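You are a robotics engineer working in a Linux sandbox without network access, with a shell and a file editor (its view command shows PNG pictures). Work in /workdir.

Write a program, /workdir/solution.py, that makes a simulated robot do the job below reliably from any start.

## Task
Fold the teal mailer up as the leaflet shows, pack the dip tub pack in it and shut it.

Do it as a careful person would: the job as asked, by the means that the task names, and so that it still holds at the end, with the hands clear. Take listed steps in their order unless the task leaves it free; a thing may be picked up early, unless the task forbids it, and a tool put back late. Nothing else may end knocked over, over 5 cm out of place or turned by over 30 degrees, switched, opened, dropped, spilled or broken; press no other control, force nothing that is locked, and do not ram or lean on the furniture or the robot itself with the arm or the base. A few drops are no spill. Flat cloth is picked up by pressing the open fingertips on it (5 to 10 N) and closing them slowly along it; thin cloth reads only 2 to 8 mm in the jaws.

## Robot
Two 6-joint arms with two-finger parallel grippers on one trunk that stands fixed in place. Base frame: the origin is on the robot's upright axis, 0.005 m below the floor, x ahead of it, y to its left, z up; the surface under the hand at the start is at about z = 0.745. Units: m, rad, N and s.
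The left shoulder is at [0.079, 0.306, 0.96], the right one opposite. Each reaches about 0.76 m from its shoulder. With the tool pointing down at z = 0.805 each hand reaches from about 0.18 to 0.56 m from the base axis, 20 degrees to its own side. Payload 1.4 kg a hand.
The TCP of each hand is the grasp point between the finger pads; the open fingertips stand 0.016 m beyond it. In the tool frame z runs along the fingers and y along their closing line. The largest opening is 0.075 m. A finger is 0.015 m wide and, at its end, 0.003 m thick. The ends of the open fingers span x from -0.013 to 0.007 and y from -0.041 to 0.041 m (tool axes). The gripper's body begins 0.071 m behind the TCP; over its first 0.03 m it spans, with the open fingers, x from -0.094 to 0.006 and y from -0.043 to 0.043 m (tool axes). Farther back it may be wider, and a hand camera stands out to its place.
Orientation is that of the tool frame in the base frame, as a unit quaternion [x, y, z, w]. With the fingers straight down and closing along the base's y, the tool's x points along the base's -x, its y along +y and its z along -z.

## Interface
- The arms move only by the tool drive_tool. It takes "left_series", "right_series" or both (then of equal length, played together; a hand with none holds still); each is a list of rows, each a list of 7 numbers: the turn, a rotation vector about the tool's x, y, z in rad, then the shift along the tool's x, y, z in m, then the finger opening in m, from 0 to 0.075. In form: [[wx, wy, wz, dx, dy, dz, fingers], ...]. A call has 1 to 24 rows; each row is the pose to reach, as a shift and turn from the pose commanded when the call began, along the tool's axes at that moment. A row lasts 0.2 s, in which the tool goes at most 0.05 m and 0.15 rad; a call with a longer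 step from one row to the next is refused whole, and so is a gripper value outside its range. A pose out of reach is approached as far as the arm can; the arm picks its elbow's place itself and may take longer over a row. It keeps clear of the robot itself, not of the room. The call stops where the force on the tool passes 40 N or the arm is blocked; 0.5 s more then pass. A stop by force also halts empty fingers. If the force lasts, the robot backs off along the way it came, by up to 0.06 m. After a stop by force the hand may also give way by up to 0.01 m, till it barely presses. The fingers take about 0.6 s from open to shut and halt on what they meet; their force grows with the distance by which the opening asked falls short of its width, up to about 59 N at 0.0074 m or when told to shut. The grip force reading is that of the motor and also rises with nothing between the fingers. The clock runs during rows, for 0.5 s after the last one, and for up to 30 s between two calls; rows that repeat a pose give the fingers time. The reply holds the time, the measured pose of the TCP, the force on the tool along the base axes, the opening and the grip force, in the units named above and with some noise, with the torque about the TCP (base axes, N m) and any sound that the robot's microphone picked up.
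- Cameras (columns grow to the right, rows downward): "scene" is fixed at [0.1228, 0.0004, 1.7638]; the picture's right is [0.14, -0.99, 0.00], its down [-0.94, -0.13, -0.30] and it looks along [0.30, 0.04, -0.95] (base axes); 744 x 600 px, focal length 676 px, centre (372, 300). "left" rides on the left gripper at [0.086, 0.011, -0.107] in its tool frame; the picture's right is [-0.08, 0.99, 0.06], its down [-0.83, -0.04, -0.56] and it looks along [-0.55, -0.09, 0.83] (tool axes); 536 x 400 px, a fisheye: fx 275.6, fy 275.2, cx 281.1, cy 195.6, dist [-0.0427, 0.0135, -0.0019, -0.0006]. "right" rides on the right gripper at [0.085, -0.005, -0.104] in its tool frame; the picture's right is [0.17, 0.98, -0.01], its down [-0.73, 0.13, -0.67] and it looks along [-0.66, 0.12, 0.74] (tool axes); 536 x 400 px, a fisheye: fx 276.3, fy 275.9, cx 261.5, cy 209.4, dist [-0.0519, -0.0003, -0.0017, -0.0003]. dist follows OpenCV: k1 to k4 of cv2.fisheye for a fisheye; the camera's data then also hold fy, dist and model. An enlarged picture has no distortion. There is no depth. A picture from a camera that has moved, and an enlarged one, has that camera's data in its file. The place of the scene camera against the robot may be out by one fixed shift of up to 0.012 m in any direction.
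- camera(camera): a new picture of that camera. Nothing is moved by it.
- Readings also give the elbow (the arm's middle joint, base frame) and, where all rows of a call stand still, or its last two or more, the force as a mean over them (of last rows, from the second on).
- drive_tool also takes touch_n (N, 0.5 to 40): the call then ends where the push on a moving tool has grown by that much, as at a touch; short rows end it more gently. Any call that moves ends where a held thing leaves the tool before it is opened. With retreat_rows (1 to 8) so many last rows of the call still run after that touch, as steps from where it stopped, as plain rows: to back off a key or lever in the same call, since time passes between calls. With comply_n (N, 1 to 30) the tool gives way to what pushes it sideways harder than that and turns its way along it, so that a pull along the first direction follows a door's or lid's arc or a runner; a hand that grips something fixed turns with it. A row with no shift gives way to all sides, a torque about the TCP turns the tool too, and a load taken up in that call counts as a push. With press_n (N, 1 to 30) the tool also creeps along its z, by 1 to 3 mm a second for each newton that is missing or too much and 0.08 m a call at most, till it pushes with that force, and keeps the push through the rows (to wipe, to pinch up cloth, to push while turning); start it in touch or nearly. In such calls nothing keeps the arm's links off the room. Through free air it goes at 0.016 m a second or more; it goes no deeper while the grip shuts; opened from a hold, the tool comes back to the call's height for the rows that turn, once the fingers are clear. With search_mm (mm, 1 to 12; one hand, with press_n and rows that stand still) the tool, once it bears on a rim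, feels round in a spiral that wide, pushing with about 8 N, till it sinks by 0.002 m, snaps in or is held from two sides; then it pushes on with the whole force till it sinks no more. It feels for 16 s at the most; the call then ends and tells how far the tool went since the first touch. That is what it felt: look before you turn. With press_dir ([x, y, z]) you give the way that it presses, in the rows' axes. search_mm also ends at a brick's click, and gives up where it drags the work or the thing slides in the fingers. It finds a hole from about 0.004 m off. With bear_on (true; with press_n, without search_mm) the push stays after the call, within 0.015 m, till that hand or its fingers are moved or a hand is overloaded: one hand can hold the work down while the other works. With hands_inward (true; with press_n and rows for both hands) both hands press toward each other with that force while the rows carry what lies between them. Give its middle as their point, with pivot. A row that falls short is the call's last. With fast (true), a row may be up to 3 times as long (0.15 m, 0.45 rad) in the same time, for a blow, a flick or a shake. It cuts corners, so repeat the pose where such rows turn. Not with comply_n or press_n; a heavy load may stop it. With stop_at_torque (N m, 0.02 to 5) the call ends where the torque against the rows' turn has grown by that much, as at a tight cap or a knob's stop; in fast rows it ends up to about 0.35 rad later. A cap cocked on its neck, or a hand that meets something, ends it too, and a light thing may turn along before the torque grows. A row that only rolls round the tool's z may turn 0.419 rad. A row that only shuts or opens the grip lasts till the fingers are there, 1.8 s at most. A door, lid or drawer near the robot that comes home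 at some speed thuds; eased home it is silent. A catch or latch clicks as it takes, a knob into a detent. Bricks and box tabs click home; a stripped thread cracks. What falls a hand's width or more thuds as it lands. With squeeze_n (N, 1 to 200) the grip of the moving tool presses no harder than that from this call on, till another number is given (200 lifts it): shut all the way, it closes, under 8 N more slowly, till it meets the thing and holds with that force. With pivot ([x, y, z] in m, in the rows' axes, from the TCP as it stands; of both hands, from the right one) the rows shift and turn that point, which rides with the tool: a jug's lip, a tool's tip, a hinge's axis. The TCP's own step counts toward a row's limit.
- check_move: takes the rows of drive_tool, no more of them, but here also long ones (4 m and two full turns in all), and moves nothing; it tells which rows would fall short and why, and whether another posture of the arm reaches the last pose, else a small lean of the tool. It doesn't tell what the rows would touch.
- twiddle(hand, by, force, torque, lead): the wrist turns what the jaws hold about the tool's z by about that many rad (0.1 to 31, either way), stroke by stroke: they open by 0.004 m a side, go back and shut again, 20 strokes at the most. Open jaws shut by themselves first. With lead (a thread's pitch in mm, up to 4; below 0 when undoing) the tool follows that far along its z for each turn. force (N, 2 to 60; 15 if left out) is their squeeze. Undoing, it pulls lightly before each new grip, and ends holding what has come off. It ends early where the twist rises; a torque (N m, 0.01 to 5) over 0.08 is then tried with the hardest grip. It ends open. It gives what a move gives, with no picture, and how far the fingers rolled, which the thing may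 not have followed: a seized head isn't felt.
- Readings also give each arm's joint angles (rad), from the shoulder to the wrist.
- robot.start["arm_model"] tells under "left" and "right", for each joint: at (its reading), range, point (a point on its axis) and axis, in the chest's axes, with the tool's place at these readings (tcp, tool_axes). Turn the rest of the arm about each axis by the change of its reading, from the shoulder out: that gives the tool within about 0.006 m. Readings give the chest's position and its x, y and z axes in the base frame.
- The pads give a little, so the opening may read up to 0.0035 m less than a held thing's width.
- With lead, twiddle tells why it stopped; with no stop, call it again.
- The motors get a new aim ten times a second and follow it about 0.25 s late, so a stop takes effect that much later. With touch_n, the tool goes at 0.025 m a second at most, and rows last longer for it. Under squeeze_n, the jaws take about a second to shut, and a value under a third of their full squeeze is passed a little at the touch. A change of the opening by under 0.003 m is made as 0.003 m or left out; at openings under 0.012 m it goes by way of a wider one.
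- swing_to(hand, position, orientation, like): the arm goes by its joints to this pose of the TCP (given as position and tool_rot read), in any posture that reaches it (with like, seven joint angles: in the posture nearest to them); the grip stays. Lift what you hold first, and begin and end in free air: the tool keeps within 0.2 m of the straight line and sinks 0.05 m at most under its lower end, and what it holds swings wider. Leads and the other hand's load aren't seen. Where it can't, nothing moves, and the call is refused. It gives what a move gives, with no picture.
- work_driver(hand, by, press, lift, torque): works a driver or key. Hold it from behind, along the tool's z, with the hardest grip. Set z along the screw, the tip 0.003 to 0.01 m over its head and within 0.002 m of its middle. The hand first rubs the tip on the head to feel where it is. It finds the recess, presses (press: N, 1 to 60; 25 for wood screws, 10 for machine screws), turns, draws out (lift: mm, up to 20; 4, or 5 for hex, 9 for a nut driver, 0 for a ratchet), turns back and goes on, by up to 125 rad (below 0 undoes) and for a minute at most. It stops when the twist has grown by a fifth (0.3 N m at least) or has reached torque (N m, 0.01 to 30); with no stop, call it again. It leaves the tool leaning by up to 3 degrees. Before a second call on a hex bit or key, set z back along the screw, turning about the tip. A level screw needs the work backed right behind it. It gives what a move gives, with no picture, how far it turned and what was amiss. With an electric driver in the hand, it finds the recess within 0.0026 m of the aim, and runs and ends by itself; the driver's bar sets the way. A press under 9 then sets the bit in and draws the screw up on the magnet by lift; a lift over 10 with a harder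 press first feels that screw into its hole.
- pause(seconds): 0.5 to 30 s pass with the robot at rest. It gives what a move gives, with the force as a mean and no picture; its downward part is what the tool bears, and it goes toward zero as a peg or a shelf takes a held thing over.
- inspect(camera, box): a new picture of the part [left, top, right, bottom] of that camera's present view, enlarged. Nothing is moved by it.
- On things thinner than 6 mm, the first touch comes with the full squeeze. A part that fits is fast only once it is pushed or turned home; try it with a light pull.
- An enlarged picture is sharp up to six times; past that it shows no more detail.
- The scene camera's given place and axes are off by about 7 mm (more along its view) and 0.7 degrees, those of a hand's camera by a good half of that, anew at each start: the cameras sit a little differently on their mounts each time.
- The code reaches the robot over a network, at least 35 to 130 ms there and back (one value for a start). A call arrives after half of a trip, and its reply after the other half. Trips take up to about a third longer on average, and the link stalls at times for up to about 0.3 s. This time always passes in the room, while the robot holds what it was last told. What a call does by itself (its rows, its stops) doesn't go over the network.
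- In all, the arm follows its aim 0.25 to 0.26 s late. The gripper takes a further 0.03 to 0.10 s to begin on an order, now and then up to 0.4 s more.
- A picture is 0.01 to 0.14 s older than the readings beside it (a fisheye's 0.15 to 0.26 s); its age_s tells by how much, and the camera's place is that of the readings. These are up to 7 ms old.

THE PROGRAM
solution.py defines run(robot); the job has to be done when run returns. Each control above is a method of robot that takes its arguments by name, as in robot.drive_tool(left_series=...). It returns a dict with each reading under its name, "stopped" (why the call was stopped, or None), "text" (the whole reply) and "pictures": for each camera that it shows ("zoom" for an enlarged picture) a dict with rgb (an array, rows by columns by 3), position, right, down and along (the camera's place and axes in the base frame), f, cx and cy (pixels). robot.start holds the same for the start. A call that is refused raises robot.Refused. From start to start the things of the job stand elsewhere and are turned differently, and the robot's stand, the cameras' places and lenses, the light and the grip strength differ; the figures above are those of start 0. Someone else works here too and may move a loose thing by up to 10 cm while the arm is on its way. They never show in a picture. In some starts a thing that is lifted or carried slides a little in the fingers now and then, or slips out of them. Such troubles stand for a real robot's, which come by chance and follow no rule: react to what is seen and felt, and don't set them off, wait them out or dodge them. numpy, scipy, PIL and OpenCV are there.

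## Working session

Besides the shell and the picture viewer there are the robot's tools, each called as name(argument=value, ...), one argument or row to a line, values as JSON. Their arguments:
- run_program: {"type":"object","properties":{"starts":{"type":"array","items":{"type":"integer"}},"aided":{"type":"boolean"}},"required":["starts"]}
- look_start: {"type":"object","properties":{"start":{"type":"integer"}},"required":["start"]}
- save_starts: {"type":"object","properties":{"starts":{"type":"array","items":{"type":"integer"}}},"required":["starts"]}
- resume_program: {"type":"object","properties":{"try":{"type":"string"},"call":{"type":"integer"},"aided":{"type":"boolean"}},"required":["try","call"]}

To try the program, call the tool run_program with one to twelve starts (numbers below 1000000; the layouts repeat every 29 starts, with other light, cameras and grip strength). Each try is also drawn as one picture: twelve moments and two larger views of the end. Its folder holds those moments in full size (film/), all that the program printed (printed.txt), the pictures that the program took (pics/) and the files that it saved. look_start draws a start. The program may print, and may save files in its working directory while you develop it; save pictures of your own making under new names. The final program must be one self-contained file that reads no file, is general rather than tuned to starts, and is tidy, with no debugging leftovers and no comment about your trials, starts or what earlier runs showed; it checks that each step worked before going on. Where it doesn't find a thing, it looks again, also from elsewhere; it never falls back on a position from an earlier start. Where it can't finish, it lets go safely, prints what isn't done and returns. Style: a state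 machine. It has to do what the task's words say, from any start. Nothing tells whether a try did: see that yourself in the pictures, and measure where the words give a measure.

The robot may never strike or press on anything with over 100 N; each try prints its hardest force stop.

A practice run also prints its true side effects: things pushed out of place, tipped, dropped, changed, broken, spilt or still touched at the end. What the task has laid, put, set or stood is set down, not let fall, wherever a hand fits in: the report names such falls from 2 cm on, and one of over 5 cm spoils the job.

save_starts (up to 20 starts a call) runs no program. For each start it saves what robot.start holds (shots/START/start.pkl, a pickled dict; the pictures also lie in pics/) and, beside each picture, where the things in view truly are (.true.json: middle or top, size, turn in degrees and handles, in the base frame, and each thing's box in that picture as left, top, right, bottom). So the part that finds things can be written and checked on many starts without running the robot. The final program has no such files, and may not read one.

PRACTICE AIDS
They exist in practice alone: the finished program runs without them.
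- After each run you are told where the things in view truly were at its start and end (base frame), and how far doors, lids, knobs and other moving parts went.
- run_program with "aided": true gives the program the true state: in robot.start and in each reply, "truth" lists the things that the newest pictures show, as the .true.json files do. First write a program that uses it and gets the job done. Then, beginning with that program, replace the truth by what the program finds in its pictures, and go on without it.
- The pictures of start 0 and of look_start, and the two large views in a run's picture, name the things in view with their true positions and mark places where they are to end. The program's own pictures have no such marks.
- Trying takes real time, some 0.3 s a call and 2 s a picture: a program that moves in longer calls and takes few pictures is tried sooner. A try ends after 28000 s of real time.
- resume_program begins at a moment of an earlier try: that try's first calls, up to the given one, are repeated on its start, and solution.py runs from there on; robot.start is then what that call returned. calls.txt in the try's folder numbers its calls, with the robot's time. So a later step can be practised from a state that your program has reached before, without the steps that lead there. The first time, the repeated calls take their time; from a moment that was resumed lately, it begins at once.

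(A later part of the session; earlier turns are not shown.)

```bash
cd /workdir && cat src/e_bench.py src/f_blank.py
```

```text
BALL = vec(0, 0, -5)
BOTH_WALLS = ('front', 'back')
RESTS = [vec(swing, 0.1, 1.75, 1.25, 1.4, 0) for swing in (-0.7, -1.2, -1.8)]


class Bench:
    """The hands and eyes at the table, with the moves that many steps share."""

    def __init__(self, robot):
        self.robot, self.hands = robot, Hands(robot)
        self.eyes = Eyes(robot, self.hands)
        self.holds, self.way_back, self.tries = dict.fromkeys(SIDES), None, Counter()

    @property
    def belief(self):
        return self.eyes.belief

    def box(self, side='right', panel='floor'):
        return Mailer(self.belief.values).frame(side, panel)

    def place(self, x, y, yaw, side='right'):
        """The frame that the mailer's floor would have at that place on the table."""
        return Frame([x, y, self.belief['table'] + 1.5], rot_z(yaw) * (SIGN[side], 1, 1))

    def where(self):
        """The place (x, y, yaw) of the floor's middle, were the floor flat on the table."""
        place = self.belief['place']
        return place - rot_z(place[2])[:, 1] * self.belief['size'][1]

    def hand(self, side):
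        """The floor's frame as seen from that side, a way to move that hand, and the mailer's size."""
        return self.box(side), partial(self.hands.move, side), *self.belief['size']

    def require(self, condition, complaint):
        if not condition:
            raise Trouble(complaint)

    def aside(self, side):
        """A point beside the mailer where the hand has room to turn."""
        x, y, _ = self.where()
        return self.place(max(x, 320), min(y, 120), -90, side).world([self.belief['size'][0] + 160, -30, 130])

    def turn_for(self, side, goal):
        """Bring the hand, beside the mailer, into the posture for a goal."""
        self.free(side)
        self.hands.move(side, goal._replace(point=self.aside(side), at=np.zeros(3), force=np.zeros(3), firm=LOOSE),
                        by_joints=True)

    def pinch(self, side, thing, widths=(1, 4.5), squeeze=200):
        self.hands.move(side, Goal(gap=0), Goal(), Goal(), squeeze_n=squeeze)
        self.holds[side] = thing
        self.check_grip(side, widths)

    def check_grip(self, side, widths=(1, 4.5)):
        self.require(widths[0] < self.hands.arms[side].gap < widths[1], f'the {side} hand has no {self.holds[side]}')

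    def let_go(self, side, spread=30, back=70):
        """Take the force off, open the jaws if they hold something, and back off."""
        arm, go = self.hands.arms[side], partial(self.hands.move, side)
        point, axes = self.hands.settle(side), arm.pose()[1]
        grips = arm.gap > arm.goal.gap + 1
        point, self.holds[side] = point + 15 * UP * (not grips), None
        go(Goal(), Goal(gap=min(75, arm.gap + spread * grips)), Goal(point, axes), Goal(point - back * axes[:, 2], axes))

    def free(self, side):
        if self.holds[side]:
            self.let_go(side)
            self.stand_by(side)

    def stand_by(self, side):
        self.hands.move(side, Goal(self.aside(side), at=np.zeros(3), firm=LOOSE))

    def look_around(self, shapes=()):
        """Clear the scene camera's view and find the mailer and the pack."""
        self.hands.go({side: [Goal(*arm.pose(min(RESTS, key=partial(self.eyes.hidden_by, side))), at=np.zeros(3), firm=EXACT)]
                       for side, arm in self.hands.arms.items()}, by_joints=True)
        self.eyes.find(shapes)
        self.pack = self.eyes.pack(self.eyes.overview)

    def centre(self, side, y=0):
        """Slide the box, which that hand holds, back to the work place if it has strayed."""
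        target = vec(self.box_x, y, -90)
        if np.any(np.abs(self.where() - target) > (12, 15, 3.5)):
            box, (tip, axes) = self.box(), self.hands.arms[side].pose()
            self.hands.move(side, self.place(*target)(box.local(tip), box.axes.T @ axes, firm=EXACT), step=8)
            self.belief.put(self.place(*target), 4, 2)

    def bear_down(self, side, press=5):
        self.hands.settle(side)
        self.hands.move(side, Goal(axes=self.hands.arms[side].pose()[1], force=-press * UP, firm=EXACT), squeeze_n=200)

    def hold_front(self, side, press=12, u=35, z=24, lean=20):
        """Take the front wall from above, stand it upright and press it on the table."""
        def grip(angle, out=0, gap=None, force=0):
            R = rot_x(90 - angle)
            point = vec(u, -w, 0) + R @ (z * UP - out * down(lean)[:, 2])
            return self.box(side)(point, R @ down(lean), gap, -force * UP, firm=EXACT)

        if self.holds[side] != 'front wall':
            _, go, a, w, H = self.hand(side)
            self.free(OTHER[side])
            self.turn_for(side, grip(80, gap=34))
            self.eyes.look()
            angle = self.belief['front']
            go(grip(angle, H + 10))
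            go(grip(angle), step=15)
            self.pinch(side, 'front wall')
            self.centre(side)
            go(grip(angle, force=press / 2), grip(90, force=press))
            self.belief.fold('front', 89.5, self.belief.slop['front'])

    def hold_side(self, side):
        """Take a finished side wall from above."""
        def grip(z):
            return self.box(side)([a - RIM / 2, 0, z], rot_x(35) @ aim(0, 90), 35, firm=IN_PLANE)

        if self.holds[side] != 'side wall':
            _, go, a, w, H = self.hand(side)
            self.turn_for(side, grip(H))
            self.eyes.look()
            go(grip(H + 25))
            go(grip(25), step=10)
            self.pinch(side, 'side wall', (7, 12))
            self.centre(side)
            self.bear_down(side)

    def awkwardness(self, side, goal):
        """How many degrees the arm falls short of a goal's orientation; large if it misses the point."""
        arm = self.hands.arms[side]
        q, unmet = arm.solve(goal)
        return np.degrees(np.linalg.norm(log_rot(goal.axes.T @ arm.pose(q)[1]))) + 20 * max(0, unmet - 3)


class BlankSteps(Bench):
    """From the flat blank to standing front and back walls."""

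    FORK = 71
    VIEWPOINTS = (((200, -30, 170), aim(0, 86)), ((160, 40, 140), aim(-10, 55, -45)), ((170, -20, 90), aim(15, 35)),
                  ((120, -30, 120), aim(70, 45)), ((130, -40, 110), down(20)))

    def survey(self):
        """Find the blank, the pack and the leaflet, and calibrate both arms on the blank."""
        x, y, _ = self.where()
        pairs = []
        for point, axes in self.VIEWPOINTS:
            self.hands.go({side: [self.place(np.clip(x, 360, 400), min(y, 150), -90, side)(point, axes, 75)]
                           for side in SIDES}, by_joints=True)
            self.hands.wait(0.5)
            pairs.append([self.eyes.view(side) for side in SIDES])
        self.eyes.calibrate(pairs)
        self.look_around()
        self.leaflet = self.eyes.leaflet()
        a, w, H = self.belief['size']
        x = self.where()[0]
        self.blank_x = max(x - H, min(np.clip(x, 300, 420), self.leaflet[:, 0, 0].min() - 3 * w - 2 * H))
        nearest = Mailer(self.belief.values).points[:, 0].min()
        self.box_x = max(nearest + w - 10, np.clip(x, 375, 385) + max(self.belief[side + ' base'][0] for side in SIDES))
        self.surveyed = True

    def is_aligned(self):
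        leeway = vec(20, 30, 5) * max(1, self.tries['align', ] - 2)
        return np.all(np.abs(self.where() - (self.blank_x, 70, -92)) < leeway)

    def align(self):
        """Drag the blank, with a fingertip on each side, to where both hands can work on it."""
        a, w, H = self.belief['size']
        start, target = self.where(), vec(self.blank_x, 70, -92)
        target[2] += 5 * np.tanh((target[2] - start[2]) / 5)
        spots = {'left': [(a + H / 2, 0)],
                 'right': [(np.interp(start[1], (100, 300), (a - 25, a + 1.5 * H)), 0), (a + 10, 2 * w + H)]}

        def touch(side, t, z, force=0):
            here, ahead = (self.place(*(start + (target - start) * s), side).world([*spots[side][0], z]) for s in (t, t + 0.1))
            frame = self.place(0, 0, (t - 0.5) * (target[2] - start[2]) - 90, side)
            pull = 0.4 * unit(ahead - here) @ frame.axes * (t > 0)
            return frame(frame.local(here), down(20), 0, force * (pull - UP), firm=LOOSE)

        if self.awkwardness('right', touch('right', 0, 3)) > 22:
            spots['right'].reverse()
        self.hands.go({side: [touch(side, 0, 70)] for side in SIDES}, by_joints=True)
        self.hands.go({side: [touch(side, 0, 15)] for side in SIDES})
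        self.eyes.look()
        self.hands.go({side: [touch(side, 0, 3, 1), touch(side, 0, 3, 6)] for side in SIDES}, step=5)
        self.hands.go({side: [touch(side, t, 3, 6) for t in np.linspace(0.01, 1, 20)] for side in SIDES})
        for side in SIDES:
            self.hands.settle(side)
        self.hands.go({side: [Goal(), touch(side, 1, 70)] for side in SIDES})
        self.look_around()

    def fold_back(self):
        """Lift the blank by its right strip, take it over by its front and roll it about the back wall's hinge."""
        self.pinch_strip(self.ease_strip())
        self.hand_over()
        self.crease_back()

    def ease_strip(self):
        """Rub the right strip's edge up with the flat of the fingers; it then stays a little off the table."""
        left, go_left, a, w, H = self.hand('left')
        box, go, *_ = self.hand('right')
        end = a + 2 * H + RIM - 1.2
        self.hands.go({'left': [left([60, 0, 70], aim(20, 62), 0)], 'right': [box([end + 15, 0, 70], aim(0, 86), 0)]},
                      by_joints=True)
        self.hands.go({'left': [left([30, 0, 14])], 'right': [box([end + 12, 0, 20], aim(0, 86), firm=EXACT)]})
        self.eyes.look()
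        left, box = self.box('left'), self.box('right')
        go_left(left([30, 0, 2], force=-UP), step=3)
        self.hands.settle('left')
        go_left(Goal(force=-10 * UP))
        self.holds['left'] = 'floor'
        go(box([end + 7, 0, 5]))
        go(box([end + 6, 0, -2.5], force=-UP), box([end - 3, 0, -2.5], force=(-1.5, 0, -1)), step=3)
        self.hands.settle('right')
        go(box(force=(-3, 0, -0.5)))
        edge = box.local(self.hands.settle('right'))

        def rub(z, force):
            return box(edge + (-z * z / 150, 0, z), force=(-force, 0, 0))

        go(*[rub(z, 3) for z in (5, 10, 16, 21, 26)], step=3)
        self.hands.wait(4)
        go(*[rub(z, 2.5) for z in (21, 16, 10, 5)], rub(5, 0), box(edge + (10, 0, 5)), step=3)
        return edge

    def pinch_strip(self, edge):
        box, go, *_ = self.hand('right')

        def scoop(u, z, dip, force=(0, 0, 0)):
            axes = rot_y(-dip) @ aim(10, 0)
            return box(edge + (u, 0, z), axes, 16, force, finger(axes, -UP, 16))

        go(scoop(8, 25, 33), scoop(5, 6, 33))
        go(scoop(4, 1, 33, -UP), scoop(-14, 1, 33, (-1.5, 0, -1)), step=3)
        go(scoop(-22, 4, 29, (-1, 0, 0)), scoop(-28, 12, 24, (-0.5, 0, 0)), step=4)
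        go(box(edge + (-29, 0, 14), gap=0), squeeze_n=200)
        self.pinch('right', 'strip')
        self.let_go('left', back=40)
        self.hands.move('left', self.box('left')([300, -20, 150], aim(10, 20), 50))

    def hand_over(self):
        """Tilt the blank up on its far end, so that the left hand can fork over the front wall and the floor."""
        box, go, a, w, H = self.hand('right')
        tip, axes = self.hands.arms['right'].pose()
        tip, axes = box.local(tip) + (3, 0, -10), rot_y(16) @ box.axes.T @ axes
        heel = vec(-60, 3 * w + 2 * H - 9, 0)
        start = self.where()
        target = vec(np.interp(start[0], (300, 420), (310, 380)), 55, -114)

        def tilted(t, pitch, roll):
            flat = self.place(*(start + (target - start) * t))
            R = flat.axes @ rot_x(-pitch) @ rot_y(-roll)
            return Frame(flat.world(heel) - R @ heel, R)

        while target[1] < 100 and self.awkwardness('right', tilted(1, 58, 10)(tip, axes, firm=EXACT)) > 1:
            target += (6, 15, -1)
        way = [tilted(*stage)(tip, axes, firm=EXACT) for stage in ((0, 1, 3), (0, 8, 14), (0.5, 30, 12), (1, 55, 10))]
        self.way_back = 'right', way[2::-1]
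        go(*way[1:], step=12)
        self.check_grip('right')
        self.belief.put(tilted(1, 54, 14), 12, 5)
        self.belief.fold(PANELS[1:], 0, 2)
        self.eyes.look()
        left, go_left, *_ = self.hand('left')
        deep, axes = vec(15, self.FORK + 6 - w - H, 0), aim(80, 0, 180)
        go_left(left(deep - 130 * axes[:, 2] + (200, 0, 40), axes, 50), by_joints=True)
        go_left(left(deep - 98 * axes[:, 2], axes, firm=EXACT))
        go_left(left(deep), step=12)
        self.pinch('left', 'blank')
        self.way_back = None
        self.let_go('right', spread=48)
        self.hands.move('right', self.place(330, 0, -90)([300, 20, 170], aim(10, 35)), by_joints=True)
        self.belief.loosen('lift', (5, 2, 2))
        self.eyes.look()

    def crease_back(self):
        """Press the back wall's hinge on the table and fold the floor far over it, so that it keeps a right angle."""
        held, go, a, w, H = self.hand('left')
        tip, axes = self.hands.arms['left'].pose()
        hinge, beyond = vec(0, w, 0), vec(0, 2 * w + 2 * H - 9, 0)
        tip, axes = held.local(tip) - hinge, held.axes.T @ axes * (1, -1, 1)
        far = np.interp(self.blank_x, (300, 420), (0, 1))
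        spot = vec(310, 80, -114) + far * vec(55, 85, 14)
        flat = self.place(*spot, 'left')

        def roll(angle, force=0, up=0, gap=None):
            """Past upright the jaws open as the card slants in them, and the palm bears on its edge."""
            lean = min(angle, np.interp(angle, (120, 145), (100, 95)) - 6 * far)
            slant = np.radians(min(angle, 137) - lean) * (gap is None)
            gap = gap or min(75, 2 * self.FORK * np.tan(slant))
            point = hinge + rot_x(-angle) @ (tip + (0, self.FORK / np.cos(slant) - self.FORK, 0))
            point += beyond - rot_x(-up) @ beyond
            return flat(point, rot_x(-lean) @ axes, gap, -force * UP, finger(axes, -UP, gap), EXACT)

        go(roll(55, up=50), roll(57, 1, 35), roll(61, 1, 20), step=12)
        go(roll(65, 2, 8), *[roll(angle, 4) for angle in (68, 80, 94)], step=8)
        self.check_grip('left')
        go(*[roll(angle, np.interp(angle, (105, 125), (4, 3))) for angle in range(96, 147, 2)], step=8)
        self.hands.wait(12)
        go(roll(130, 1), *[roll(angle, 1, gap=75) for angle in (112, 100, 85, 72)], step=8)
        self.let_go('left', back=110)
        self.hands.move('left', self.place(*spot, 'left')([200, 0, 220], down(30)))
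        floor, turn = self.place(*spot), rot_x(-85)
        self.belief.put(Frame(floor.world(hinge - turn @ hinge), floor.axes @ turn), 10, 6)
        self.belief.fold('back', 85, 8)
        self.eyes.look()

    def fold_front(self):
        """Take the front wall from above, bring the floor down at the work place and fold the wall up from it."""
        _, go, a, w, H = self.hand('left')
        start, target = self.where(), vec(self.box_x, 0, -90)
        near = vec(min(self.box_x, self.blank_x + 35), -15, -90)
        pitch = self.belief['lift'][1]
        lean = pitch + self.belief['front']

        def grip(place, pitch, lean, force=0, up=0, out=0, gap=0):
            R = rot_x(90 - lean)
            point = vec(50, w, up) + rot_x(-pitch) @ (0, -2 * w, 0) + R @ (18 * UP - out * down(20)[:, 2])
            return self.place(*place, 'left')(point, R @ down(20), gap, -force * UP, firm=EXACT)

        self.stand_by('right')
        go(grip(start, pitch, lean, out=H + 5, gap=50))
        go(grip(start, pitch, lean, gap=50), step=15)
        self.pinch('left', 'front wall')
        go(grip(start, 80, 80, up=18), grip(near - (30, 0, 0), 72, 72, up=22), grip(near, 55, 55), step=15)
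        go(*[grip(near, *stage) for stage in ((40, 58, 1), (22, 65, 2), (5, 75, 2))], grip(target, 0, 80, 1), step=8)
        go(grip(target, 0, 95, 6), grip(target, 0, 112, 6), step=8)
        self.hands.wait(5)
        go(grip(target, 0, 90, 12))
        self.check_grip('left')
        self.belief.put(self.place(*target), 8, 3)
        self.belief.fold(BOTH_WALLS, (90, 72), 8)
        self.eyes.look()
```

```bash
cd /workdir && cat src/g_sides.py src/h_pack.py
```

```text
class SideSteps(Bench):
    """The ears and the rolled side walls."""

    def fold_ear(self, side, wall):
        """Sweep an ear far into the box with a fingertip, so that it springs back to a right angle."""
        _, go, a, w, H = self.hand(side)
        k = 1 if wall == 'back' else -1
        heights, radii = {'back': ((27, 28, 22), (28, 27, 33)), 'front': ((H - 22,) * 3, (28, 33, 38))}[wall]
        headings = {'back': ((0, 60, 140), (5, 22, 45)), 'front': ((0, 90, 140), (50, 25, 15))}[wall]
        push = {'back': vec(0.2, -1.3, -0.3), 'front': vec(0.4, 1.4, 0)}[wall]

        def sweep(angle, force=0, radius=None, height=None, off=0):
            R, stages = rot_z(-k * angle), (30, 90, 150)
            lean = np.interp(angle, stages, (1, 1, 0.6)) * (90 - self.belief[wall])
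            spot = radius or np.interp(angle, stages, radii), (6.5 + off) * k, height or np.interp(angle, stages, heights)
            axes = aim(np.interp(angle, *headings), np.interp(angle, (90, 130), (41.5 - 3.5 * k, 45)))
            return self.box(side)(vec(a - 3, k * w, 0) + rot_x(-k * lean) @ R @ spot, axes, 0, force * R @ push, BALL)

        self.hold_front(OTHER[side])
        self.turn_for(side, sweep(0))
        self.eyes.look()
        off = {'back': 20, 'front': 10}[wall]
        go(sweep(0, 0, w + 20, 52, off), sweep(0, 0, 30, H - 20, off))
        go(*[sweep(angle, 0.5) for angle in (0, 30, 60, 90)], sweep(115, 1.2), sweep(135, 1.2), step=8)
        if self.hands.arms[side].lag()[2] < 6:
            self.hands.follow(side, [sweep(156, 1.2)], 2, step=8)
        self.hands.wait(8)
        go(*[sweep(angle) for angle in (135, 110, 85)], step=4)
        go(sweep(70), sweep(60, radius=70, height=H + 20), step=15)
        self.stand_by(side)
        self.belief.fold(f'{side} {wall} ear', 95, 6)
        self.eyes.look()

    def raise_strip(self, side):
        """Tip the box to get a finger under a side strip, and crease the strip so that it stays off the table."""
        _, go, a, w, H = self.hand(side)
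        other, length = OTHER[side], 2 * H + RIM
        self.hold_front(other)
        self.turn_for(side, self.under(side, 0, 0))
        self.eyes.look()
        box, hold = self.box(side), self.hands.arms[other].goal
        go(box([a + length + 30, -20, 60], aim(15, 35)), box([a + length + 14, -20, 6]))
        self.hands.move(other, Goal(), Goal(hold.point + 35 * UP), step=10)
        go(box([a + length - 15, -20, 5]), step=8)
        self.hands.move(other, Goal(hold.point), hold, step=10)
        go(*[self.under(side, angle, 2 * H - 9 - angle / 10, -20) for angle in (12, 30, 50, 62)], step=10)
        go(*[self.under(side, angle, 2 * H + out, -20) for angle, out in ((45, -14), (15, -12), (15, 25), (40, 35))], step=12)
        self.belief.fold(f'{side} outer', 24, 6)
        self.eyes.look()

    def under(self, side, angle, radius, v=0, dip=35):
        """The goal with a fingertip under a side strip that stands at that angle."""
        point = vec(self.belief['size'][0], v, 0) + rot_y(-angle) @ (radius, 0, -4)
        return self.box(side)(point, aim(15, dip), 0)

    def comb_ears(self, side):
        """Stroke the back ear down with the flat of the fingers till they lie on the front ear too."""
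        _, go, a, w, H = self.hand(side)
        spot = vec(0, 18.5 - w, 0.705 * H + (0.295 * H - 3.5) * 28 / (w - 4.5))

        def lay(angle, up=0, rub=0, press=0):
            arm = rot_x(angle - 90) @ spot
            point = arm + (a - np.interp(angle, (60, 90), (2, 8)), w - 17.5, 7 + up)
            force = rub * (rot_x(155) @ unit(arm) - (0.3, 0, 0)) - press * vec(0.15, 0, 1)
            return self.box(side)(point, aim(22, 27, -8), 0, force, vec(-11.5, 0, -28), EXACT)

        self.hold_front(OTHER[side])
        self.turn_for(side, lay(90))
        slip = 2
        for _ in range(4):
            self.eyes.look()
            start = self.belief['back'] - slip
            go(lay(start, 25))
            go(lay(start, 5), lay(start, press=2), *[lay(angle, rub=3) for angle in np.linspace(start, 90, 5)[1:]],
               lay(90, press=4), step=4)
            self.holds[side] = 'ears'
            self.belief.fold('back', 86, 8)
            self.eyes.look()
            if 84.5 < self.belief['back'] < 89.7:
                return
            slip += 88 - self.belief['back']
            go(lay(90), lay(80, 25))
            self.belief.fold('back', 75, 8)
        raise Trouble('the back wall does not come upright')

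    def hold_ears(self, side):
        """Pinch both ears of a side where they meet, which keeps the front and back walls upright."""
        def grip(z):
            return self.box(side)([a - 3, 0, z], rot_x(30) @ aim(0, 90), 45, at=vec(-8, 0, -25), firm=IN_PLANE)

        _, go, a, w, H = self.hand(side)
        self.comb_ears(OTHER[side])
        self.turn_for(side, grip(H))
        self.eyes.look()
        go(grip(H + 45))
        go(grip(35), step=10)
        self.pinch(side, 'ears')
        self.bear_down(side)

    def is_curled(self, side):
        return self.belief[f'{side} rim'] + self.belief[f'{side} inner'] > 45

    def straddle(self, side, z, gap, dip=90, force=0, out=0):
        """The goal with a finger on each face of a side wall."""
        axes, point = rot_x(40) @ aim(0, dip), (self.belief['size'][0] + 1.5 + out, 0, z)
        return self.box(side)(point, axes, gap, -force * UP, finger(axes, (1, 0, 0), gap), IN_PLANE)

    def roll_side(self, side):
        """Roll a side strip over the ears, squeeze the doubled wall and press its tabs into the floor."""
        _, go, a, w, H = self.hand(side)
        other, straddle = OTHER[side], partial(self.straddle, side)
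        if other in self.locked:
            self.hold_side(other)
        elif self.is_curled(side):
            self.comb_ears(other)
        else:
            self.hold_ears(other)
        self.turn_for(side, self.under(side, 0, 0))
        self.eyes.look()
        self.curl_strip(side)
        self.belief.fold(parts(side, 'front ear', 'back ear'), 92, 0.5)
        for squeeze in (9, 15, 18):
            go(straddle(H - 38, 18), straddle(H - 38, 18), straddle(H - 40, 32), squeeze_n=200)
            self.hands.follow(side, [straddle(H - 41, 30, force=3)], 8, step=5)
            go(*[straddle(H - 41, gap, 92) for gap in (22, 16, 10, 0, 0, 0)])
            if self.hands.arms[side].gap < 12:
                self.belief.fold(parts(side, 'outer', 'rim', 'inner'), (90, 75, 104), 5)
                self.press_tabs(side, squeeze)
            if self.hands.clicks:
                break
        self.require(self.hands.clicks, f'the tabs of the {side} wall do not click')
        self.locked.add(side)
        self.holds[side], self.hands.clicks = 'side wall', 0
        self.belief.fold(parts(side, 'front ear', 'back ear', 'outer', 'rim', 'inner'), (90, 90, 90, 80, 100), 0.5)
        self.belief.fold(BOTH_WALLS, (89.5, 90), 0.05)
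        self.bear_down(side)

    def curl_strip(self, side):
        """Stand a side strip up and lead its far half round and down into the box with open jaws."""
        box, go, a, w, H = self.hand(side)
        straddle = partial(self.straddle, side)

        def curl(angle, gap, dip, force=0, outer=90, off=0):
            axes, R = rot_x(40) @ aim(0, dip), rot_y(90 - outer - angle)
            point = vec(a, 0, 0) + rot_y(90 - outer) @ (-3 * min(1, angle / 90), 0, H) + R @ (3 + off, 0, 30)
            return box(point, axes, gap, R @ (-force, 0, 0), finger(axes, (-1, 0, 0), gap), IN_PLANE)

        outer, rim, inner = (self.belief[hinge] for hinge in parts(side, 'outer', 'rim', 'inner'))
        if rim + inner > 145:
            go(straddle(H + 30, 55, out=14))
            go(straddle(H - 25, 55, out=14), straddle(H - 38, 32), step=8)
            return
        if self.is_curled(side):
            go(curl(rim + inner, 55, 45, outer=outer, off=45))
            go(curl(rim + inner, 55, 45, outer=outer, off=3), curl(92, 48, 55, outer=70, off=2), step=8)
        else:
            go(self.under(side, 8, 2 * H + 25, -20))
            go(self.under(side, 12, 2 * H - 10, -20), self.under(side, 30, 2 * H - 12, -13), self.under(side, 50, 2 * H - 14, -7),
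               self.under(side, 70, H + 36, 0, 42), curl(-20, 15, 50), curl(0, 30, 55, 1), step=8)
            go(curl(30, 40, 60, 2), curl(60, 40, 65, 2), step=6)
        self.belief.fold(parts(side, 'outer', 'rim', 'inner'), (48, 57, 58), 5)
        go(curl(90, 40, 68, 2), curl(112, 36, 75, 2), curl(135, 30, 82, 2), step=6)
        go(straddle(H - 32, 28, 88, 2), straddle(H - 40, 28, 90, 2), step=5)

    def press_tabs(self, side, squeeze):
        """Take the doubled wall higher up and slide down it with a light grip till both tabs have clicked."""
        go, point = partial(self.hands.move, side), self.hands.settle(side)
        go(Goal(gap=16), Goal(), Goal(point + (26 - self.box().local(point)[2]) * UP), step=6)
        go(Goal(gap=0), Goal(), Goal())
        go(Goal(), Goal(), squeeze_n=squeeze)
        for force in (16, 22, 26, 30):
            go(Goal(force=-force * UP))
            if self.hands.clicks > 1 or self.box().local(self.hands.settle(side))[2] < 6:
                break


class PackSteps(Bench):
    """Handling the dip tub pack, which the right hand takes across its middle."""

    GRIP = vec(0, 0, 16)
    GRIP_WIDTHS = (34, 54)

    def pack_corners(self, place, margin=0):
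        return place[:2] + vec((1, 1), (1, -1), (-1, 1), (-1, -1)) * (68 + margin, 24 + margin) @ rot_z(place[2])[:2, :2].T

    def is_clear(self, place, margin=0):
        """Whether the pack, at that place, leaves the hands and the mailer room."""
        corners = self.pack_corners(place, margin)
        return corners[:, 0].min() > max(self.box_x, self.blank_x) + 95 and corners[:, 1].max() < -190

    def grasp(self, place, up=0, firm=IN_PLANE):
        lean = np.interp(np.linalg.norm(place[:2] - self.hands.arms['right'].points[0, :2]), (470, 560), (20, 35))
        return self.place(*place)(self.GRIP + up * UP, down(lean), firm=firm)

    def handier(self, place, firm=IN_PLANE):
        """How awkward the grasp at a place is, and the place turned the way round that suits the hand."""
        turned = [place + (0, 0, turn) for turn in (0, 180)]
        return min(((self.awkwardness('right', self.grasp(p, firm=firm)) + 3 * np.sin(np.radians(p[2])), p) for p in turned),
                   key=lambda option: option[0])

    def find_pack(self):
        """Look for the pack from above, then with the right hand's camera from several places."""
        for side in SIDES:
            self.free(side)
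        self.look_around()
        for x, y in ((300, -350), (420, -300), (420, -150)):
            if self.pack is None:
                self.hands.move('right', self.place(x, y, -90)([0, 0, 260], aim(0, 80), 75), by_joints=True)
                self.pack = self.eyes.pack(self.eyes.view('right'))
        self.require(self.pack is not None, 'the pack is not to be seen')

    def take_pack(self, firm):
        """Grasp the pack; returns its place and the tool's axes in its frame."""
        go = partial(self.hands.move, 'right')
        place = self.handier(self.pack, firm)[1]
        go(self.grasp(place, 85, firm)._replace(gap=75), by_joints=True)
        self.pack = None
        for above, below in ((85, 38), (38, 0)):
            seen = self.eyes.pack(self.eyes.view('right'))
            if seen is not None or below:
                self.require(seen is not None and np.linalg.norm(seen[:2] - place[:2]) < 28, 'the pack is not where it was')
                place = vec(*seen[:2], place[2] + (seen[2] - place[2] + 90) % 180 - 90)
            go(self.grasp(place, above - 5, firm), self.grasp(place, below, firm), step=12)
        self.require(self.hands.arms['right'].lag()[2] > -10, 'the fingers stand on the pack')
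        self.pinch('right', 'pack', self.GRIP_WIDTHS, squeeze=12)
        self.way_back = 'right', [self.grasp(place, 15, firm), self.grasp(place, 0, firm)]
        return self.place(*place).axes.T @ self.hands.arms['right'].goal.axes

    def set_pack_down(self, goal):
        self.hands.move('right', goal._replace(force=-1.5 * UP), step=10)
        self.holds['right'] = self.way_back = None
        self.hands.move('right', Goal(gap=self.hands.arms['right'].gap + 16), Goal(), Goal(goal.point + 75 * UP, firm=LOOSE))

    def park_pack(self):
        """Set the pack down where it is out of the way and easy to take."""
        spots = [vec(self.box_x + x, y, yaw) for x in range(130, 250, 10) for y in (-235, -255, -275)
                 for yaw in range(-180, -89, 15)]
        spot = min((spot for spot in spots if self.is_clear(spot, 8)), key=lambda spot: (
            self.awkwardness('right', self.grasp(spot)) + spot[0] / 30 - spot[1] / 10
            + sum(max(0, 45 + cv2.pointPolygonTest(self.leaflet, corner, True)) for corner in self.pack_corners(spot))))
        self.take_pack(vec(90, 10, 600))
        self.hands.move('right', Goal(self.hands.arms['right'].goal.point + 15 * UP, force=UP))
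        self.hands.move('right', self.grasp(spot, 15)._replace(force=UP), step=20)
        self.check_grip('right', self.GRIP_WIDTHS)
        self.set_pack_down(self.grasp(spot))
        self.look_around()

    def is_packed(self):
        """Whether the pack lies within the walls."""
        box = self.box()
        corners = (self.pack_corners(self.pack, -8) - box.origin[:2]) @ box.axes[:2, :2]
        return np.all(np.abs(corners) < self.belief['size'][:2])

    def room_lacking(self):
        """How far the box would have to move left for the hand to reach the pack past it."""
        return self.pack_corners(self.pack)[:, 1].max() + 175 - self.where()[1]

    def make_room(self):
        y = self.where()[1] + self.room_lacking() + 30
        self.hold_side('left')
        self.centre('left', y)
        self.find_pack()

    def put_pack_in(self):
        _, go, a, w, H = self.hand('right')
        axes = self.take_pack(IN_PLANE)

        def carry(u, v, z, tilt=0):
            """The tilt keeps the wrist off the upright lid."""
            return self.box()(self.GRIP + (u, v, z), rot_x(tilt) @ axes, force=UP, firm=EXACT)

        go(Goal(self.hands.arms['right'].goal.point + 15 * UP, force=UP), carry(a + 150, w, 15), carry(a + 120, -15, 15), step=20)
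        self.eyes.look()
        self.check_grip('right', self.GRIP_WIDTHS)
        self.way_back[1][:0] = carry(a + 120, -15, H + 14), carry(a + 150, w, 15)
        go(carry(a + 90, -15, H + 17, 9), carry(20, -5, H + 17, 9), carry(0, 3, H + 13, 9), step=20)
        self.check_grip('right', self.GRIP_WIDTHS)
        self.set_pack_down(carry(0, 4, 6, 8))
        go(self.box()([a + 30, -40, 120]))
        self.stand_by('right')
        self.look_around()
```

```bash
cd /workdir && cat src/i_lid.py src/j_job.py src/z_dbg.py mk.py; cat t/glare.py; cat ed.py lg.sh sec.sh
```

```text
class LidSteps(Bench):
    """The flap, the wings and shutting the lid."""

    def fold_flap(self):
        """Pinch the flap from above and twist it toward the front."""
        _, go, a, w, H = self.hand('left')

        def grip(lid, flap, radius=16, gap=0, force=0, u=a - 31):
            R = rot_x(self.belief['back'] - 90 + lid)
            point = vec(u, w, H) + R @ ((2 * w - 3) * UP + radius * rot_x(flap) @ UP)
            return self.box('left')(point, R @ rot_x(flap) @ down(30), gap, R @ (0, force, 0), firm=IN_PLANE)

        self.hold_front('right', 8, a - 35, H - 16, 35)
        self.turn_for('left', grip(0, 0, gap=50))
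        self.eyes.look()
        lid, flap = self.belief['lid'], self.belief['flap']
        go(grip(lid, flap, 25, 50, u=a + 130)._replace(firm=LOOSE), grip(lid, flap, 22, 50, u=a + 15))
        go(grip(lid, flap, gap=50), step=12)
        self.pinch('left', 'flap')
        go(*[grip(lid, flap, force=1) for lid, flap in ((0, 20), (-5, 50), (-10, 75), (-15, 100))], step=8)
        self.hands.wait(6)
        go(grip(-5, 65), step=12)
        go(grip(-3, 60, gap=35), grip(-3, 60, 50, 35, u=a + 50))
        self.holds['left'] = None
        self.stand_by('left')
        self.belief.fold('flap', 56, 6)
        self.eyes.look()

    def crease_wing(self, side):
        """Pinch a wing and twist it through the stiff first part of its fold."""
        def grip(angle, radius=26, gap=0):
            point = vec(a - 10.7, w, H + 58) + rot_z(-angle) @ (radius, 0, 0)
            return self.box(side)(point, aim(angle, 38, -90), gap, firm=EXACT)

        _, go, a, w, H = self.hand(side)
        self.hold_front(OTHER[side], 14)
        self.turn_for(side, grip(0, gap=40))
        go(grip(0, H + 50, 40)._replace(firm=LOOSE))
        self.eyes.look()
        angle = self.belief[f'{side} wing']
        go(grip(angle, H + 5, 40), grip(angle, gap=40), step=15)
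        self.pinch(side, 'wing')
        go(grip(30), grip(45), grip(58), step=6)
        self.hands.wait(3)
        go(grip(35), grip(32, gap=30), grip(32, H + 10, 30), step=12)
        self.holds[side] = None
        self.belief.fold(f'{side} wing', 30, 6)
        self.eyes.look()

    def fold_wing(self, side):
        """Push a wing in with one finger of the open jaws, then close them on it and the lid."""
        _, go, a, w, H = self.hand(side)

        def jaws(u, v, gap=50, force=(0, 0, 0)):
            return self.box(side)([a - 10.7 + u, w + v, H + 44], aim(0, 20, -90), gap, force, vec(0, gap / 2, 0), EXACT)

        def sweep(angle, force):
            R = rot_z(-angle)
            return jaws(*(R @ (28, 3, 0))[:2], force=R @ (0, -force, 0))

        self.hold_front(OTHER[side], 14)
        self.turn_for(side, sweep(0, 0))
        go(jaws(H + 50, 15)._replace(firm=LOOSE))
        self.eyes.look()
        go(jaws(H + 10, 15), jaws(26, 15))
        go(sweep(30, 0), step=8)
        self.hands.follow(side, [sweep(angle, 2) for angle in (55, 80, 100)], 2, step=8)
        go(sweep(115, 1), jaws(-20, -20, 46, (-1.2, 0, 0)), step=8)
        go(*[jaws(*stage, (-1, 0, 0)) for stage in ((-21, -20, 25), (-23, -16, 19), (-25, -11, 13))], step=5)
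        self.hands.wait(8)
        self.require(self.hands.arms[side].gap < 20, f'the {side} wing stands across the jaws')
        go(jaws(-23, -17, 20), jaws(-20, -22, 27), jaws(-12, -26, 34), jaws(10, -27, 34), step=2)
        go(jaws(60, -28))
        self.stand_by(side)
        self.eyes.look(4, f'{side} wing', (97, 50))

    def back_up(self, side):
        """Lay the closed fingers against the back wall, so that the box cannot slide away."""
        def behind(u, v):
            return self.box(side)([u, w + v, 28], aim(-8, 30), 0, at=BALL, firm=EXACT)

        _, go, a, w, H = self.hand(side)
        self.turn_for(side, behind(0, 0))
        go(behind(a + 40, 28)._replace(firm=LOOSE))
        self.eyes.look()
        go(behind(a, 26), behind(30, 20), step=15)
        go(behind(22, 9), step=5)
        self.holds[side] = 'back wall'

    def shut_lid(self):
        """Hold flap and lid in the V of the open jaws, swing them down till the flap is in, and press the lid home."""
        side = max(SIDES, key=lambda side: cv2.pointPolygonTest(self.leaflet, self.box(side).world([200, 200, 0])[:2], True))
        _, go, a, w, H = self.hand(side)

        def tuck(lid, flap, gap=33, force=0, up=0, u=-12):
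            R = rot_x(lid)
            point = vec(u, w, H) + R @ ((2 * w - 3 + up) * UP + rot_x(flap) @ (0, 1.5, 29))
            axes = rot_x(max(0, lid - 25)) @ down(20)
            return self.box(side)(point, axes, gap, force * R @ (0, -0.2, -1), finger(down(20), (0, -1, 0), gap), IN_PLANE)

        def press(lid, lean, gap, force=0):
            point, axes = vec(-12, w, H) + rot_x(lid) @ (0, 2, 2 * w - 27), rot_x(lean) @ down(20)
            return self.box(side)(point, axes, gap, -force * UP, finger(down(20), (0, 1, 0), gap), IN_PLANE)

        def both(goal, brace=0):
            self.hands.go({side: [goal], OTHER[side]: [self.box()(force=(0, -brace, 0))]}, step=8)

        self.free(OTHER[side])
        self.turn_for(side, tuck(0, 60, 40))
        self.back_up(OTHER[side])
        start, flap = self.belief['lid'], self.belief['flap']
        go(tuck(start, flap, 55, up=30, u=a + 130)._replace(firm=LOOSE), tuck(start, flap, 55, up=30))
        self.eyes.look()
        start, flap = self.belief['lid'], self.belief['flap']
        go(tuck(start, flap, 55, up=20), tuck(start, flap, 55, up=5), step=8)
        for lid, flap, gap, force in ((start, flap + 6, 55, 1), (4 + 0.8 * start, 90, 55, 3), (12 + 0.55 * start, 108, 48, 4),
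                                      (16 + 0.45 * start, 112, 34, 4), (26 + 0.3 * start, 114, 34, 3), (42, 114, 34, 2.5)):
            both(tuck(lid, flap, gap, force), 0.8 * force * np.sin(np.radians(lid)))
            self.require(np.linalg.norm(self.hands.arms[side].lag()) < 22, 'the lid does not swing down')
        self.belief.fold(('lid', 'flap'), (42, 112), 7)
        self.eyes.look()
        self.require(self.belief['flap'] > 88, 'the flap has slipped out of the jaws')
        gap -= np.interp(self.belief['flap'], (88, 111, 111.1), (10, 3, 0))
        for lid in (46, 55, 62, 70):
            both(tuck(lid, 114, gap, 2.5), 2 * np.sin(np.radians(lid)))
        self.require(self.hands.arms[side].lag()[2] > -9, 'the flap does not go in')
        both(press(71, 30, 33, 1))
        go(press(73, 10, 36, 1), press(75, 0, 42, 1), step=8)
        go(press(80, -4, 42, 1.5), press(90, -4, 42, 2), press(90, -4, 42, 7), step=5)
        self.hands.wait(10)
        go(press(90, -4, 42), press(70, 0, 42), self.box(side)([0, -w, H + 100]), step=10)
        self.stand_by(side)
        self.free(OTHER[side])
        self.eyes.look(10, ('lid', 'flap'), ((91, 88), (78, 95), (65, 100), (54, 50), (35, 65), (10, 65)))


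class Job(BlankSteps, SideSteps, PackSteps, LidSteps):
    """The state machine. Each state is one step, and the next is chosen from how the mailer looks after it."""

    TRIES = 4

    def __init__(self, robot):
        super().__init__(robot)
        self.surveyed, self.lost, self.pack, self.locked = False, True, None, set()

    def next_state(self):
        angle = self.belief
        if self.lost:
            return 'take_stock',
        if not self.surveyed:
            return 'survey',
        if max(angle['back'], angle['front']) < 45:
            if self.pack is None:
                return 'find_pack',
            if not self.is_clear(self.pack) or self.handier(self.pack)[0] > 20:
                return 'park_pack',
            return ('fold_back',) if self.is_aligned() else ('align',)
        if angle['lift'][1] > 30:
            return 'fold_front',
        open_sides = [side for side in ('right', 'left') if side not in self.locked]
        for side in [side for side in open_sides if not self.is_curled(side)]:
            for wall in BOTH_WALLS:
                if angle[f'{side} {wall} ear'] < 78:
                    return 'fold_ear', side, wall
            if angle[f'{side} outer'] < 14:
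                return 'raise_strip', side
        if open_sides:
            return 'roll_side', open_sides[-1]
        if angle['lid'] > 25:
            return None if angle['lid'] > 85 and angle['flap'] > 75 else ('shut_lid',)
        if angle['flap'] < 35:
            if self.pack is None or any(self.holds.values()):
                return 'find_pack',
            if self.is_packed():
                return 'fold_flap',
            return ('make_room',) if self.room_lacking() > 0 else ('put_pack_in',)
        for side in ('right', 'left'):
            if angle[f'{side} wing'] < 84:
                return 'fold_wing' if angle[f'{side} wing'] > 18 else 'crease_wing', side
        return 'shut_lid',

    def release(self):
        """Set down what is carried, let go and take both hands away."""
        if self.way_back:
            (side, goals), self.way_back = self.way_back, None
            self.attempt(self.hands.move, side, *goals, step=12)
        for side in sorted(SIDES, key=lambda side: bool(self.holds[side])):
            if self.surveyed and np.linalg.norm(self.hands.arms[side].pose()[0] - self.box().origin) < 280:
                self.attempt(self.let_go, side)
                self.attempt(self.stand_by, side)
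            self.attempt(self.hands.park, side)

    def take_stock(self):
        """Find the mailer and the pack afresh."""
        self.release()
        back = self.belief['back']
        shapes = [(back, 0), (back, back)] if max(back, self.belief['front']) > 45 else [(0, 0), (35, 0), (70, 0), (75, 75)]
        self.look_around(shapes if self.surveyed and not self.locked else ())
        self.lost = False

    def attempt(self, action, *arguments, **options):
        try:
            action(*arguments, **options)
        except (Trouble, self.robot.Refused) as trouble:
            print(f'{action.__name__}: {trouble}')
            self.lost = True

    def step(self, state):
        self.tries[state] += 1
        self.attempt(getattr(self, state[0]), *state[1:])

    def run(self):
        while (state := self.next_state()) and self.tries[state] < self.TRIES:
            self.step(state)
        self.release()
        print('Not done:', ' '.join(state)) if state else print('The mailer is folded, packed and shut.')


def run(robot):
    Job(robot).run()


import io, pickle, sys, time, traceback, zlib
LONG = dict(zip(PANELS[1:], ['front wall', 'back wall', 'lid', 'tuck flap'] + [f'{s} {p}' for s in SIDES for p in ('front ear', 'back ear', 'outer wall', 'wall top', 'inner wall', 'lid wing')]))
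SHORT = dict(zip(PANELS[1:], ['F', 'B', 'lid', 'flap'] + [s + p for s in 'LR' for p in ('fe', 'be', 'o', 't', 'i', 'w')]))
class D: truth = {}; shown = {}; calls = 0; looks = 0; job = None; out = None; clock = 0; fails = 0
class Halt(BaseException): pass
def fmt(v, n=0): return ('[' + ' '.join(f'{x:.{n}f}' for x in v) + ']').replace('-0 ', '0 ').replace('-0]', '0]')
def log(*a):
    if D.out: print(*a, file=D.out, flush=True)
class Counted:
    def __init__(self, robot):
        self.r, self.start, self.Refused = robot, robot.start, robot.Refused; self.hear(robot.start)
    def hear(self, r):
        D.truth.update({t['name'].replace('teal mailer ', ''): t for t in r.get('truth') or []}); D.clock = r.get('clock', D.clock)
        if r.get('heard'): log('   HEARD', r['heard'])
        if r.get('stopped'): log('   STOP', r['stopped'][:70])
    def __getattr__(self, name):
        def call(**k):
            D.calls += 1; r = getattr(self.r, name)(**k); self.hear(r)
            if name == 'check_move' and 'short' in r['text']: log('   CHECK', r['text'][:6] + r['text'][r['text'].find('('):][:80])
            return r
        return call
class Pk(pickle.Pickler):
    def persistent_id(self, o):
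        if isinstance(o, Counted): return 'robot'
        if isinstance(o, type) and o.__module__ == __name__: return o.__name__
def dumps(o):
    f = io.BytesIO(); Pk(f).dump(o); return zlib.compress(f.getvalue(), 1)
def loads(b, robot=None):
    class U(pickle.Unpickler):
        def persistent_load(self, n): return robot if n == 'robot' else globals()[n]
    return U(io.BytesIO(zlib.decompress(b))).load()
def wrap(cls):
    def deco(f):
        old = getattr(cls, f.__name__); setattr(cls, f.__name__, lambda self, *a, **k: f(self, partial(old, self), *a, **k))
    return deco
@wrap(View)
def __init__(self, old, name, picture, arms, white):
    old(name, picture, arms, white); self.white = white
View.__getstate__ = lambda s: dict(s.__dict__, teal=None, red=None, rgb=cv2.imencode(*D.codec(s.rgb))[1])
def _set(s, d):
    s.__dict__.update(d); s.rgb = cv2.imdecode(s.rgb, 1); s.teal, s.red = colours(s.rgb / s.white)
View.__setstate__ = _set
def caller():
    return next(f'{f.name}:{f.lineno}' for f in traceback.extract_stack()[-2::-1] if f.name not in ('go', 'move', '<lambda>', 'update', 'take_in', 'look', 'find', 'plan', '<dictcomp>'))
def truths():
    m = D.truth.get('teal mailer'); out = ''
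    if not m: return ''
    now = np.r_[np.array(m['centre']) * 1000, m['yaw'], m['tilt']]
    if np.abs(now - D.shown.get('m', 0)).max() > 1.5: D.shown['m'] = now; out += 'm' + fmt(now) + ' '
    for h, n in LONG.items():
        if n in D.truth and abs(D.truth[n]['now'] - D.shown.get(n, 0)) > 1.9: D.shown[n] = D.truth[n]['now']; out += f"{SHORT[h]}={D.shown[n]:.0f} "
    return out
@wrap(Hands)
def go(self, old, goals, *a, **k):
    try: old(goals, *a, **k)
    finally:
        out = ''
        for s in goals:
            arm = self.arms[s]; F = D.job.place(*D.job.where(), s); tip, R = arm.pose()
            out += f"{s[0]}{fmt(F.local(tip + R @ arm.goal.at))} e{fmt(-arm.lag() @ F.axes)} F{fmt(arm.push() @ F.axes)} " + (f'g{arm.gap:.1f} ' if arm.gap > .3 else '')
            D.moves.append((caller(), s, arm.q, arm.command, arm.way, arm.goal.force))
        log(' ', caller(), out + truths())
@wrap(Belief)
def update(self, old, views):
    D.looks += 1; t = time.time()
    if D.out: D.codec = lambda im: ('.png', im); open(f'look_{D.looks}.bin', 'wb').write(dumps((self, views, D.truth, caller())))
    ok = old(views); c = self.agreement(views, self.values).sum(1); m = D.truth.get('teal mailer'); out = ''
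    if m: out = 'd' + fmt(Mailer(self.values).origins[0] - np.array(m['centre']) * 1000) + f" dyaw{self['place'][2] - m['yaw']:.0f} "
    if np.abs(self['lift']).max() > 1: out += 'lift' + fmt(self['lift']) + ' '
    for h, n in LONG.items():
        true = D.truth.get(n, {}).get('now')
        if true is None: out += f'{SHORT[h]}:{self[h]:.0f} ' * bool(abs(self[h]) > 4 and self.slop[h] > 1)
        elif abs(true - self[h]) > 3.5 or h in BOTH_WALLS and true > 5: out += f'{SHORT[h]}:{self[h]:.0f}/{true:.0f} '
    log(f'  LOOK{D.looks}', caller(), 'ok' if ok else 'BAD', f'{c[1]:.0f}/{c[0]:.0f}', fmt(self['place']), out, f'{time.time() - t:.0f}s')
    return ok
@wrap(Eyes)
def pack(self, old, view):
    p = old(view); t = D.truth.get('dip tub pack')
    log('  PACK', view.name, p is not None and fmt(p), t and fmt([*np.array(t['centre']) * 1000, t['yaw'], t['tilt']])); return p
@wrap(Job)
def step(self, old, state):
    name = '_'.join(state); D.codec = lambda im: ('.png', im * 0)
    open(f'mark_{D.calls}.bin', 'wb').write(dumps((self, D.truth, D.calls, D.looks)))
    log(f'STATE {name} call {D.calls} t={D.clock:.0f} real={time.time() - D.t0:.0f}')
    if any(name.startswith(s) for s in HALT): raise Halt(name)
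    lost = self.lost; old(state)
    if self.lost:
        D.fails += 1; log('FAILED', name)
        if D.fails > FAILS: raise Halt('failed ' + name)
_print = print
def print(*a, **k):
    _print(*a, **k)
    if not k: log('PRINT', *a)
def run(robot):
    D.out, D.moves, D.t0 = open('log.txt', 'w'), [], time.time(); robot = Counted(robot)
    if STATE:
        D.job, truth, D.calls, D.looks = min((loads(s, robot) for s in STATE), key=lambda m: sum(np.abs(a.q - np.delete(robot.start[s + '_joint angles'], 2)).sum() for s, a in m[0].hands.arms.items()))
        D.truth = {**truth, **D.truth}; exec(FIX, globals(), {'J': D.job})
    else: D.job = Job(robot)
    try: D.job.run()
    except Halt as e: print('HALT', e)
    except Exception: print(traceback.format_exc()[-500:])
    pickle.dump(D.moves, open('moves.pkl', 'wb')); D.out.close()
"""mk.py final | mk.py [halt=a,b] [fails=n] [state=RUN:START:CALL,... fix="J.box_x~385"]"""
import glob,sys,ast,time
o=dict(a.split('=') for a in sys.argv[1:] if '=' in a); final='final' in sys.argv
s='\n\n\n'.join(open(f).read().strip('\n') for f in sorted(glob.glob('/workdir/src/*.py')) if not(final and 'z_dbg' in f))+'\n'
if not final: s+=f"HALT = {[h for h in o.get('halt','').split(',') if h]}\nFAILS = {o.get('fails',0)}\nSTATE = {[open('runs/%s_start%s/mark_%s.bin' % tuple(f.split(':')),'rb').read() for f in o['state'].split(',')] if 'state' in o else None}\nFIX = {o.get('fix','').replace('~','=')!r}\n"
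ast.parse(s); open('/workdir/solution.py','w').write(s); print(time.strftime('%H:%M'),s.count('\n'),'lines')
exec(open('/workdir/t/load.py').read())
s=pickle.load(open('shots/17/start.pkl','rb')); wh=white_of(s['pictures']['right']['rgb'])
im=cv2.imread('runs/091_start17/pics/063_right.png')[...,::-1]; f=im/wh
print(wh); print(f[140:186:3,273].round().astype(int).tolist()); print(f[122,273].round(),f[28,280].round(),f[100,380].round())
r=colours(f)[1]
c=lambda m: cv2.resize(np.uint8(m[10:200,220:340]),None,fx=2,fy=2,interpolation=0)
g=lambda m: np.dstack([m]*3)*255
cv2.imwrite('view/a.jpg',np.hstack([c(im[...,::-1]),c(g(r)),c(g(cv2.erode(np.uint8(r),np.ones((3,3)))))]))
def rep(f,*pairs):
    import glob
    p=glob.glob(f'/workdir/src/{f}_*.py')[0]; s=open(p).read()
    for a,b in zip(pairs[::2],pairs[1::2]):
        assert s.count(a)==1,(s.count(a),a); s=s.replace(a,b)
    open(p,'w').write(s)
def cut(f,a,b,new):
    import glob
    p=glob.glob(f'/workdir/src/{f}_*.py')[0]; s=open(p).read(); assert s.count(a)==1,(s.count(a),a)
    i=s.index(a); j=s.index(b,i) if b else len(s); open(p,'w').write(s[:i]+new+s[j:])
# lg.sh RUN "STARTS" regex
for s in $2; do echo "# $s"; grep -E "$3" /workdir/runs/$1_start$s/log.txt | grep -v -E "^  (turn_for|stand_by|look_around|survey|let_go)" | sed -E 's/^ +//; s/  [0-9]+s$//; s/dyaw-?0 //; s/^(LOOK[0-9]+) [a-z_]+:[0-9]+/\1/; s/^[a-z_]+:[0-9]*([0-9]{2}) /\1 /' | cut -c1-140; done
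# sec.sh RUN START STATE [nth] [lines]: log of one state
awk -v s="STATE $3" -v n=${4:-1} '/^STATE/{p=0} index($0,s)==1{c++; if(c==n)p=1} p' /workdir/runs/$1_start$2/log.txt | grep -v -E "^  (turn_for|stand_by|look_around|let_go)|support:" | sed -E 's/^ +//; s/  [0-9]+s$//; s/dyaw-?0 //; s/^(LOOK[0-9]+) [a-z_]+:[0-9]+/\1/; s/^[a-z_]+:[0-9]*([0-9]{2}) /\1 /' | cut -c1-150 | tail -${5:-40}
```

```bash
cd /workdir && cat t/load.py; python3 t/glare.py; ls runs/091_start17/pics | tail -30; cat runs/091_start17/log.txt | grep -E "PACK|STATE|PRINT" | tail -30
```

```text
import glob,pickle,json,time,sys
for f in sorted(glob.glob('/workdir/src/[a-y]_*.py')): exec(compile(open(f).read(),f,'exec'))
np.set_printoptions(precision=1, suppress=True, linewidth=200)
def fmt(v, n=0):
    return ('[' + ' '.join(f'{x:.{n}f}' for x in v) + ']').replace('-0 ', '0 ').replace('-0]', '0]')
def overlay(view,values,scale=1):
    im=cv2.resize(view.rgb,None,fx=scale,fy=scale); im=np.uint8(255*(im/255)**.7)
    n,p,a=view.edges(values,Mailer(values)); c=view.camera(values); m=view.misses(c,p,a,2)
    for uv,x in zip(view.pixels(c.local(p)),m):
        cv2.circle(im,tuple(np.int32(((uv+.5)*scale-.5)*8).tolist()),10,(255,255,0) if np.isfinite(x) else (255,0,255),-1,cv2.LINE_AA,3)
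    return im
def sheet(ims,cols,path='/workdir/view/a.jpg',h=400,w=536):
    T=[]
    for im in ims:
        s=min(h/im.shape[0],w/im.shape[1]); r=cv2.resize(im,(int(im.shape[1]*s),int(im.shape[0]*s)),interpolation=cv2.INTER_AREA); t=np.zeros((h,w,3),np.uint8); t[:r.shape[0],:r.shape[1]]=r; T.append(t)
    while len(T)%cols: T.append(T[0]*0)
    cv2.imwrite(path,np.vstack([np.hstack(T[i:i+cols]) for i in range(0,len(T),cols)])[...,::-1])
[1.1 1.  1. ]
[[137, 92, 104], [200, 166, 179], [114, 73, 83], [239, 220, 227], [241, 236, 236], [241, 239, 239], [240, 238, 239], [241, 239, 239], [241, 240, 240], [241, 239, 240], [241, 240, 241], [241, 240, 240], [239, 233, 234], [171, 153, 156], [120, 146, 144], [62, 115, 111]]
[157. 151. 143.] [102. 102. 100.] [154. 152. 153.]
032_right.json
032_right.png
039_left.json
039_left.png
040_right.json
040_right.png
045_scene.json
045_scene.png
046_zoom.json
046_zoom.png
051_right.json
051_right.png
057_scene.json
057_scene.png
058_zoom.json
058_zoom.png
063_right.json
063_right.png
069_scene.json
069_scene.png
070_zoom.json
070_zoom.png
075_right.json
075_right.png
081_scene.json
081_scene.png
082_zoom.json
082_zoom.png
087_right.json
087_right.png
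STATE take_stock call 0 t=0 real=0
  PACK scene [459 -253 102] [461 -249 761 102 0]
STATE survey call 6 t=5 real=7
  PACK scene [456 -250 102] [461 -249 761 102 0]
STATE park_pack call 39 t=57 real=59
  PACK right False [461 -249 761 102 0]
PRINT park_pack: the pack is not where it was
STATE take_stock call 43 t=65 real=67
  PACK scene [456 -249 102] [461 -249 761 102 0]
STATE park_pack call 49 t=70 real=76
  PACK right False [461 -249 761 102 0]
PRINT park_pack: the pack is not where it was
STATE take_stock call 53 t=80 real=83
  PACK scene [456 -249 102] [461 -249 761 102 0]
STATE park_pack call 59 t=85 real=92
  PACK right False [461 -249 761 102 0]
PRINT park_pack: the pack is not where it was
STATE take_stock call 63 t=96 real=99
  PACK scene [456 -249 102] [461 -249 761 102 0]
STATE park_pack call 69 t=100 real=108
  PACK right False [461 -249 761 102 0]
PRINT park_pack: the pack is not where it was
PRINT HALT failed park_pack
```

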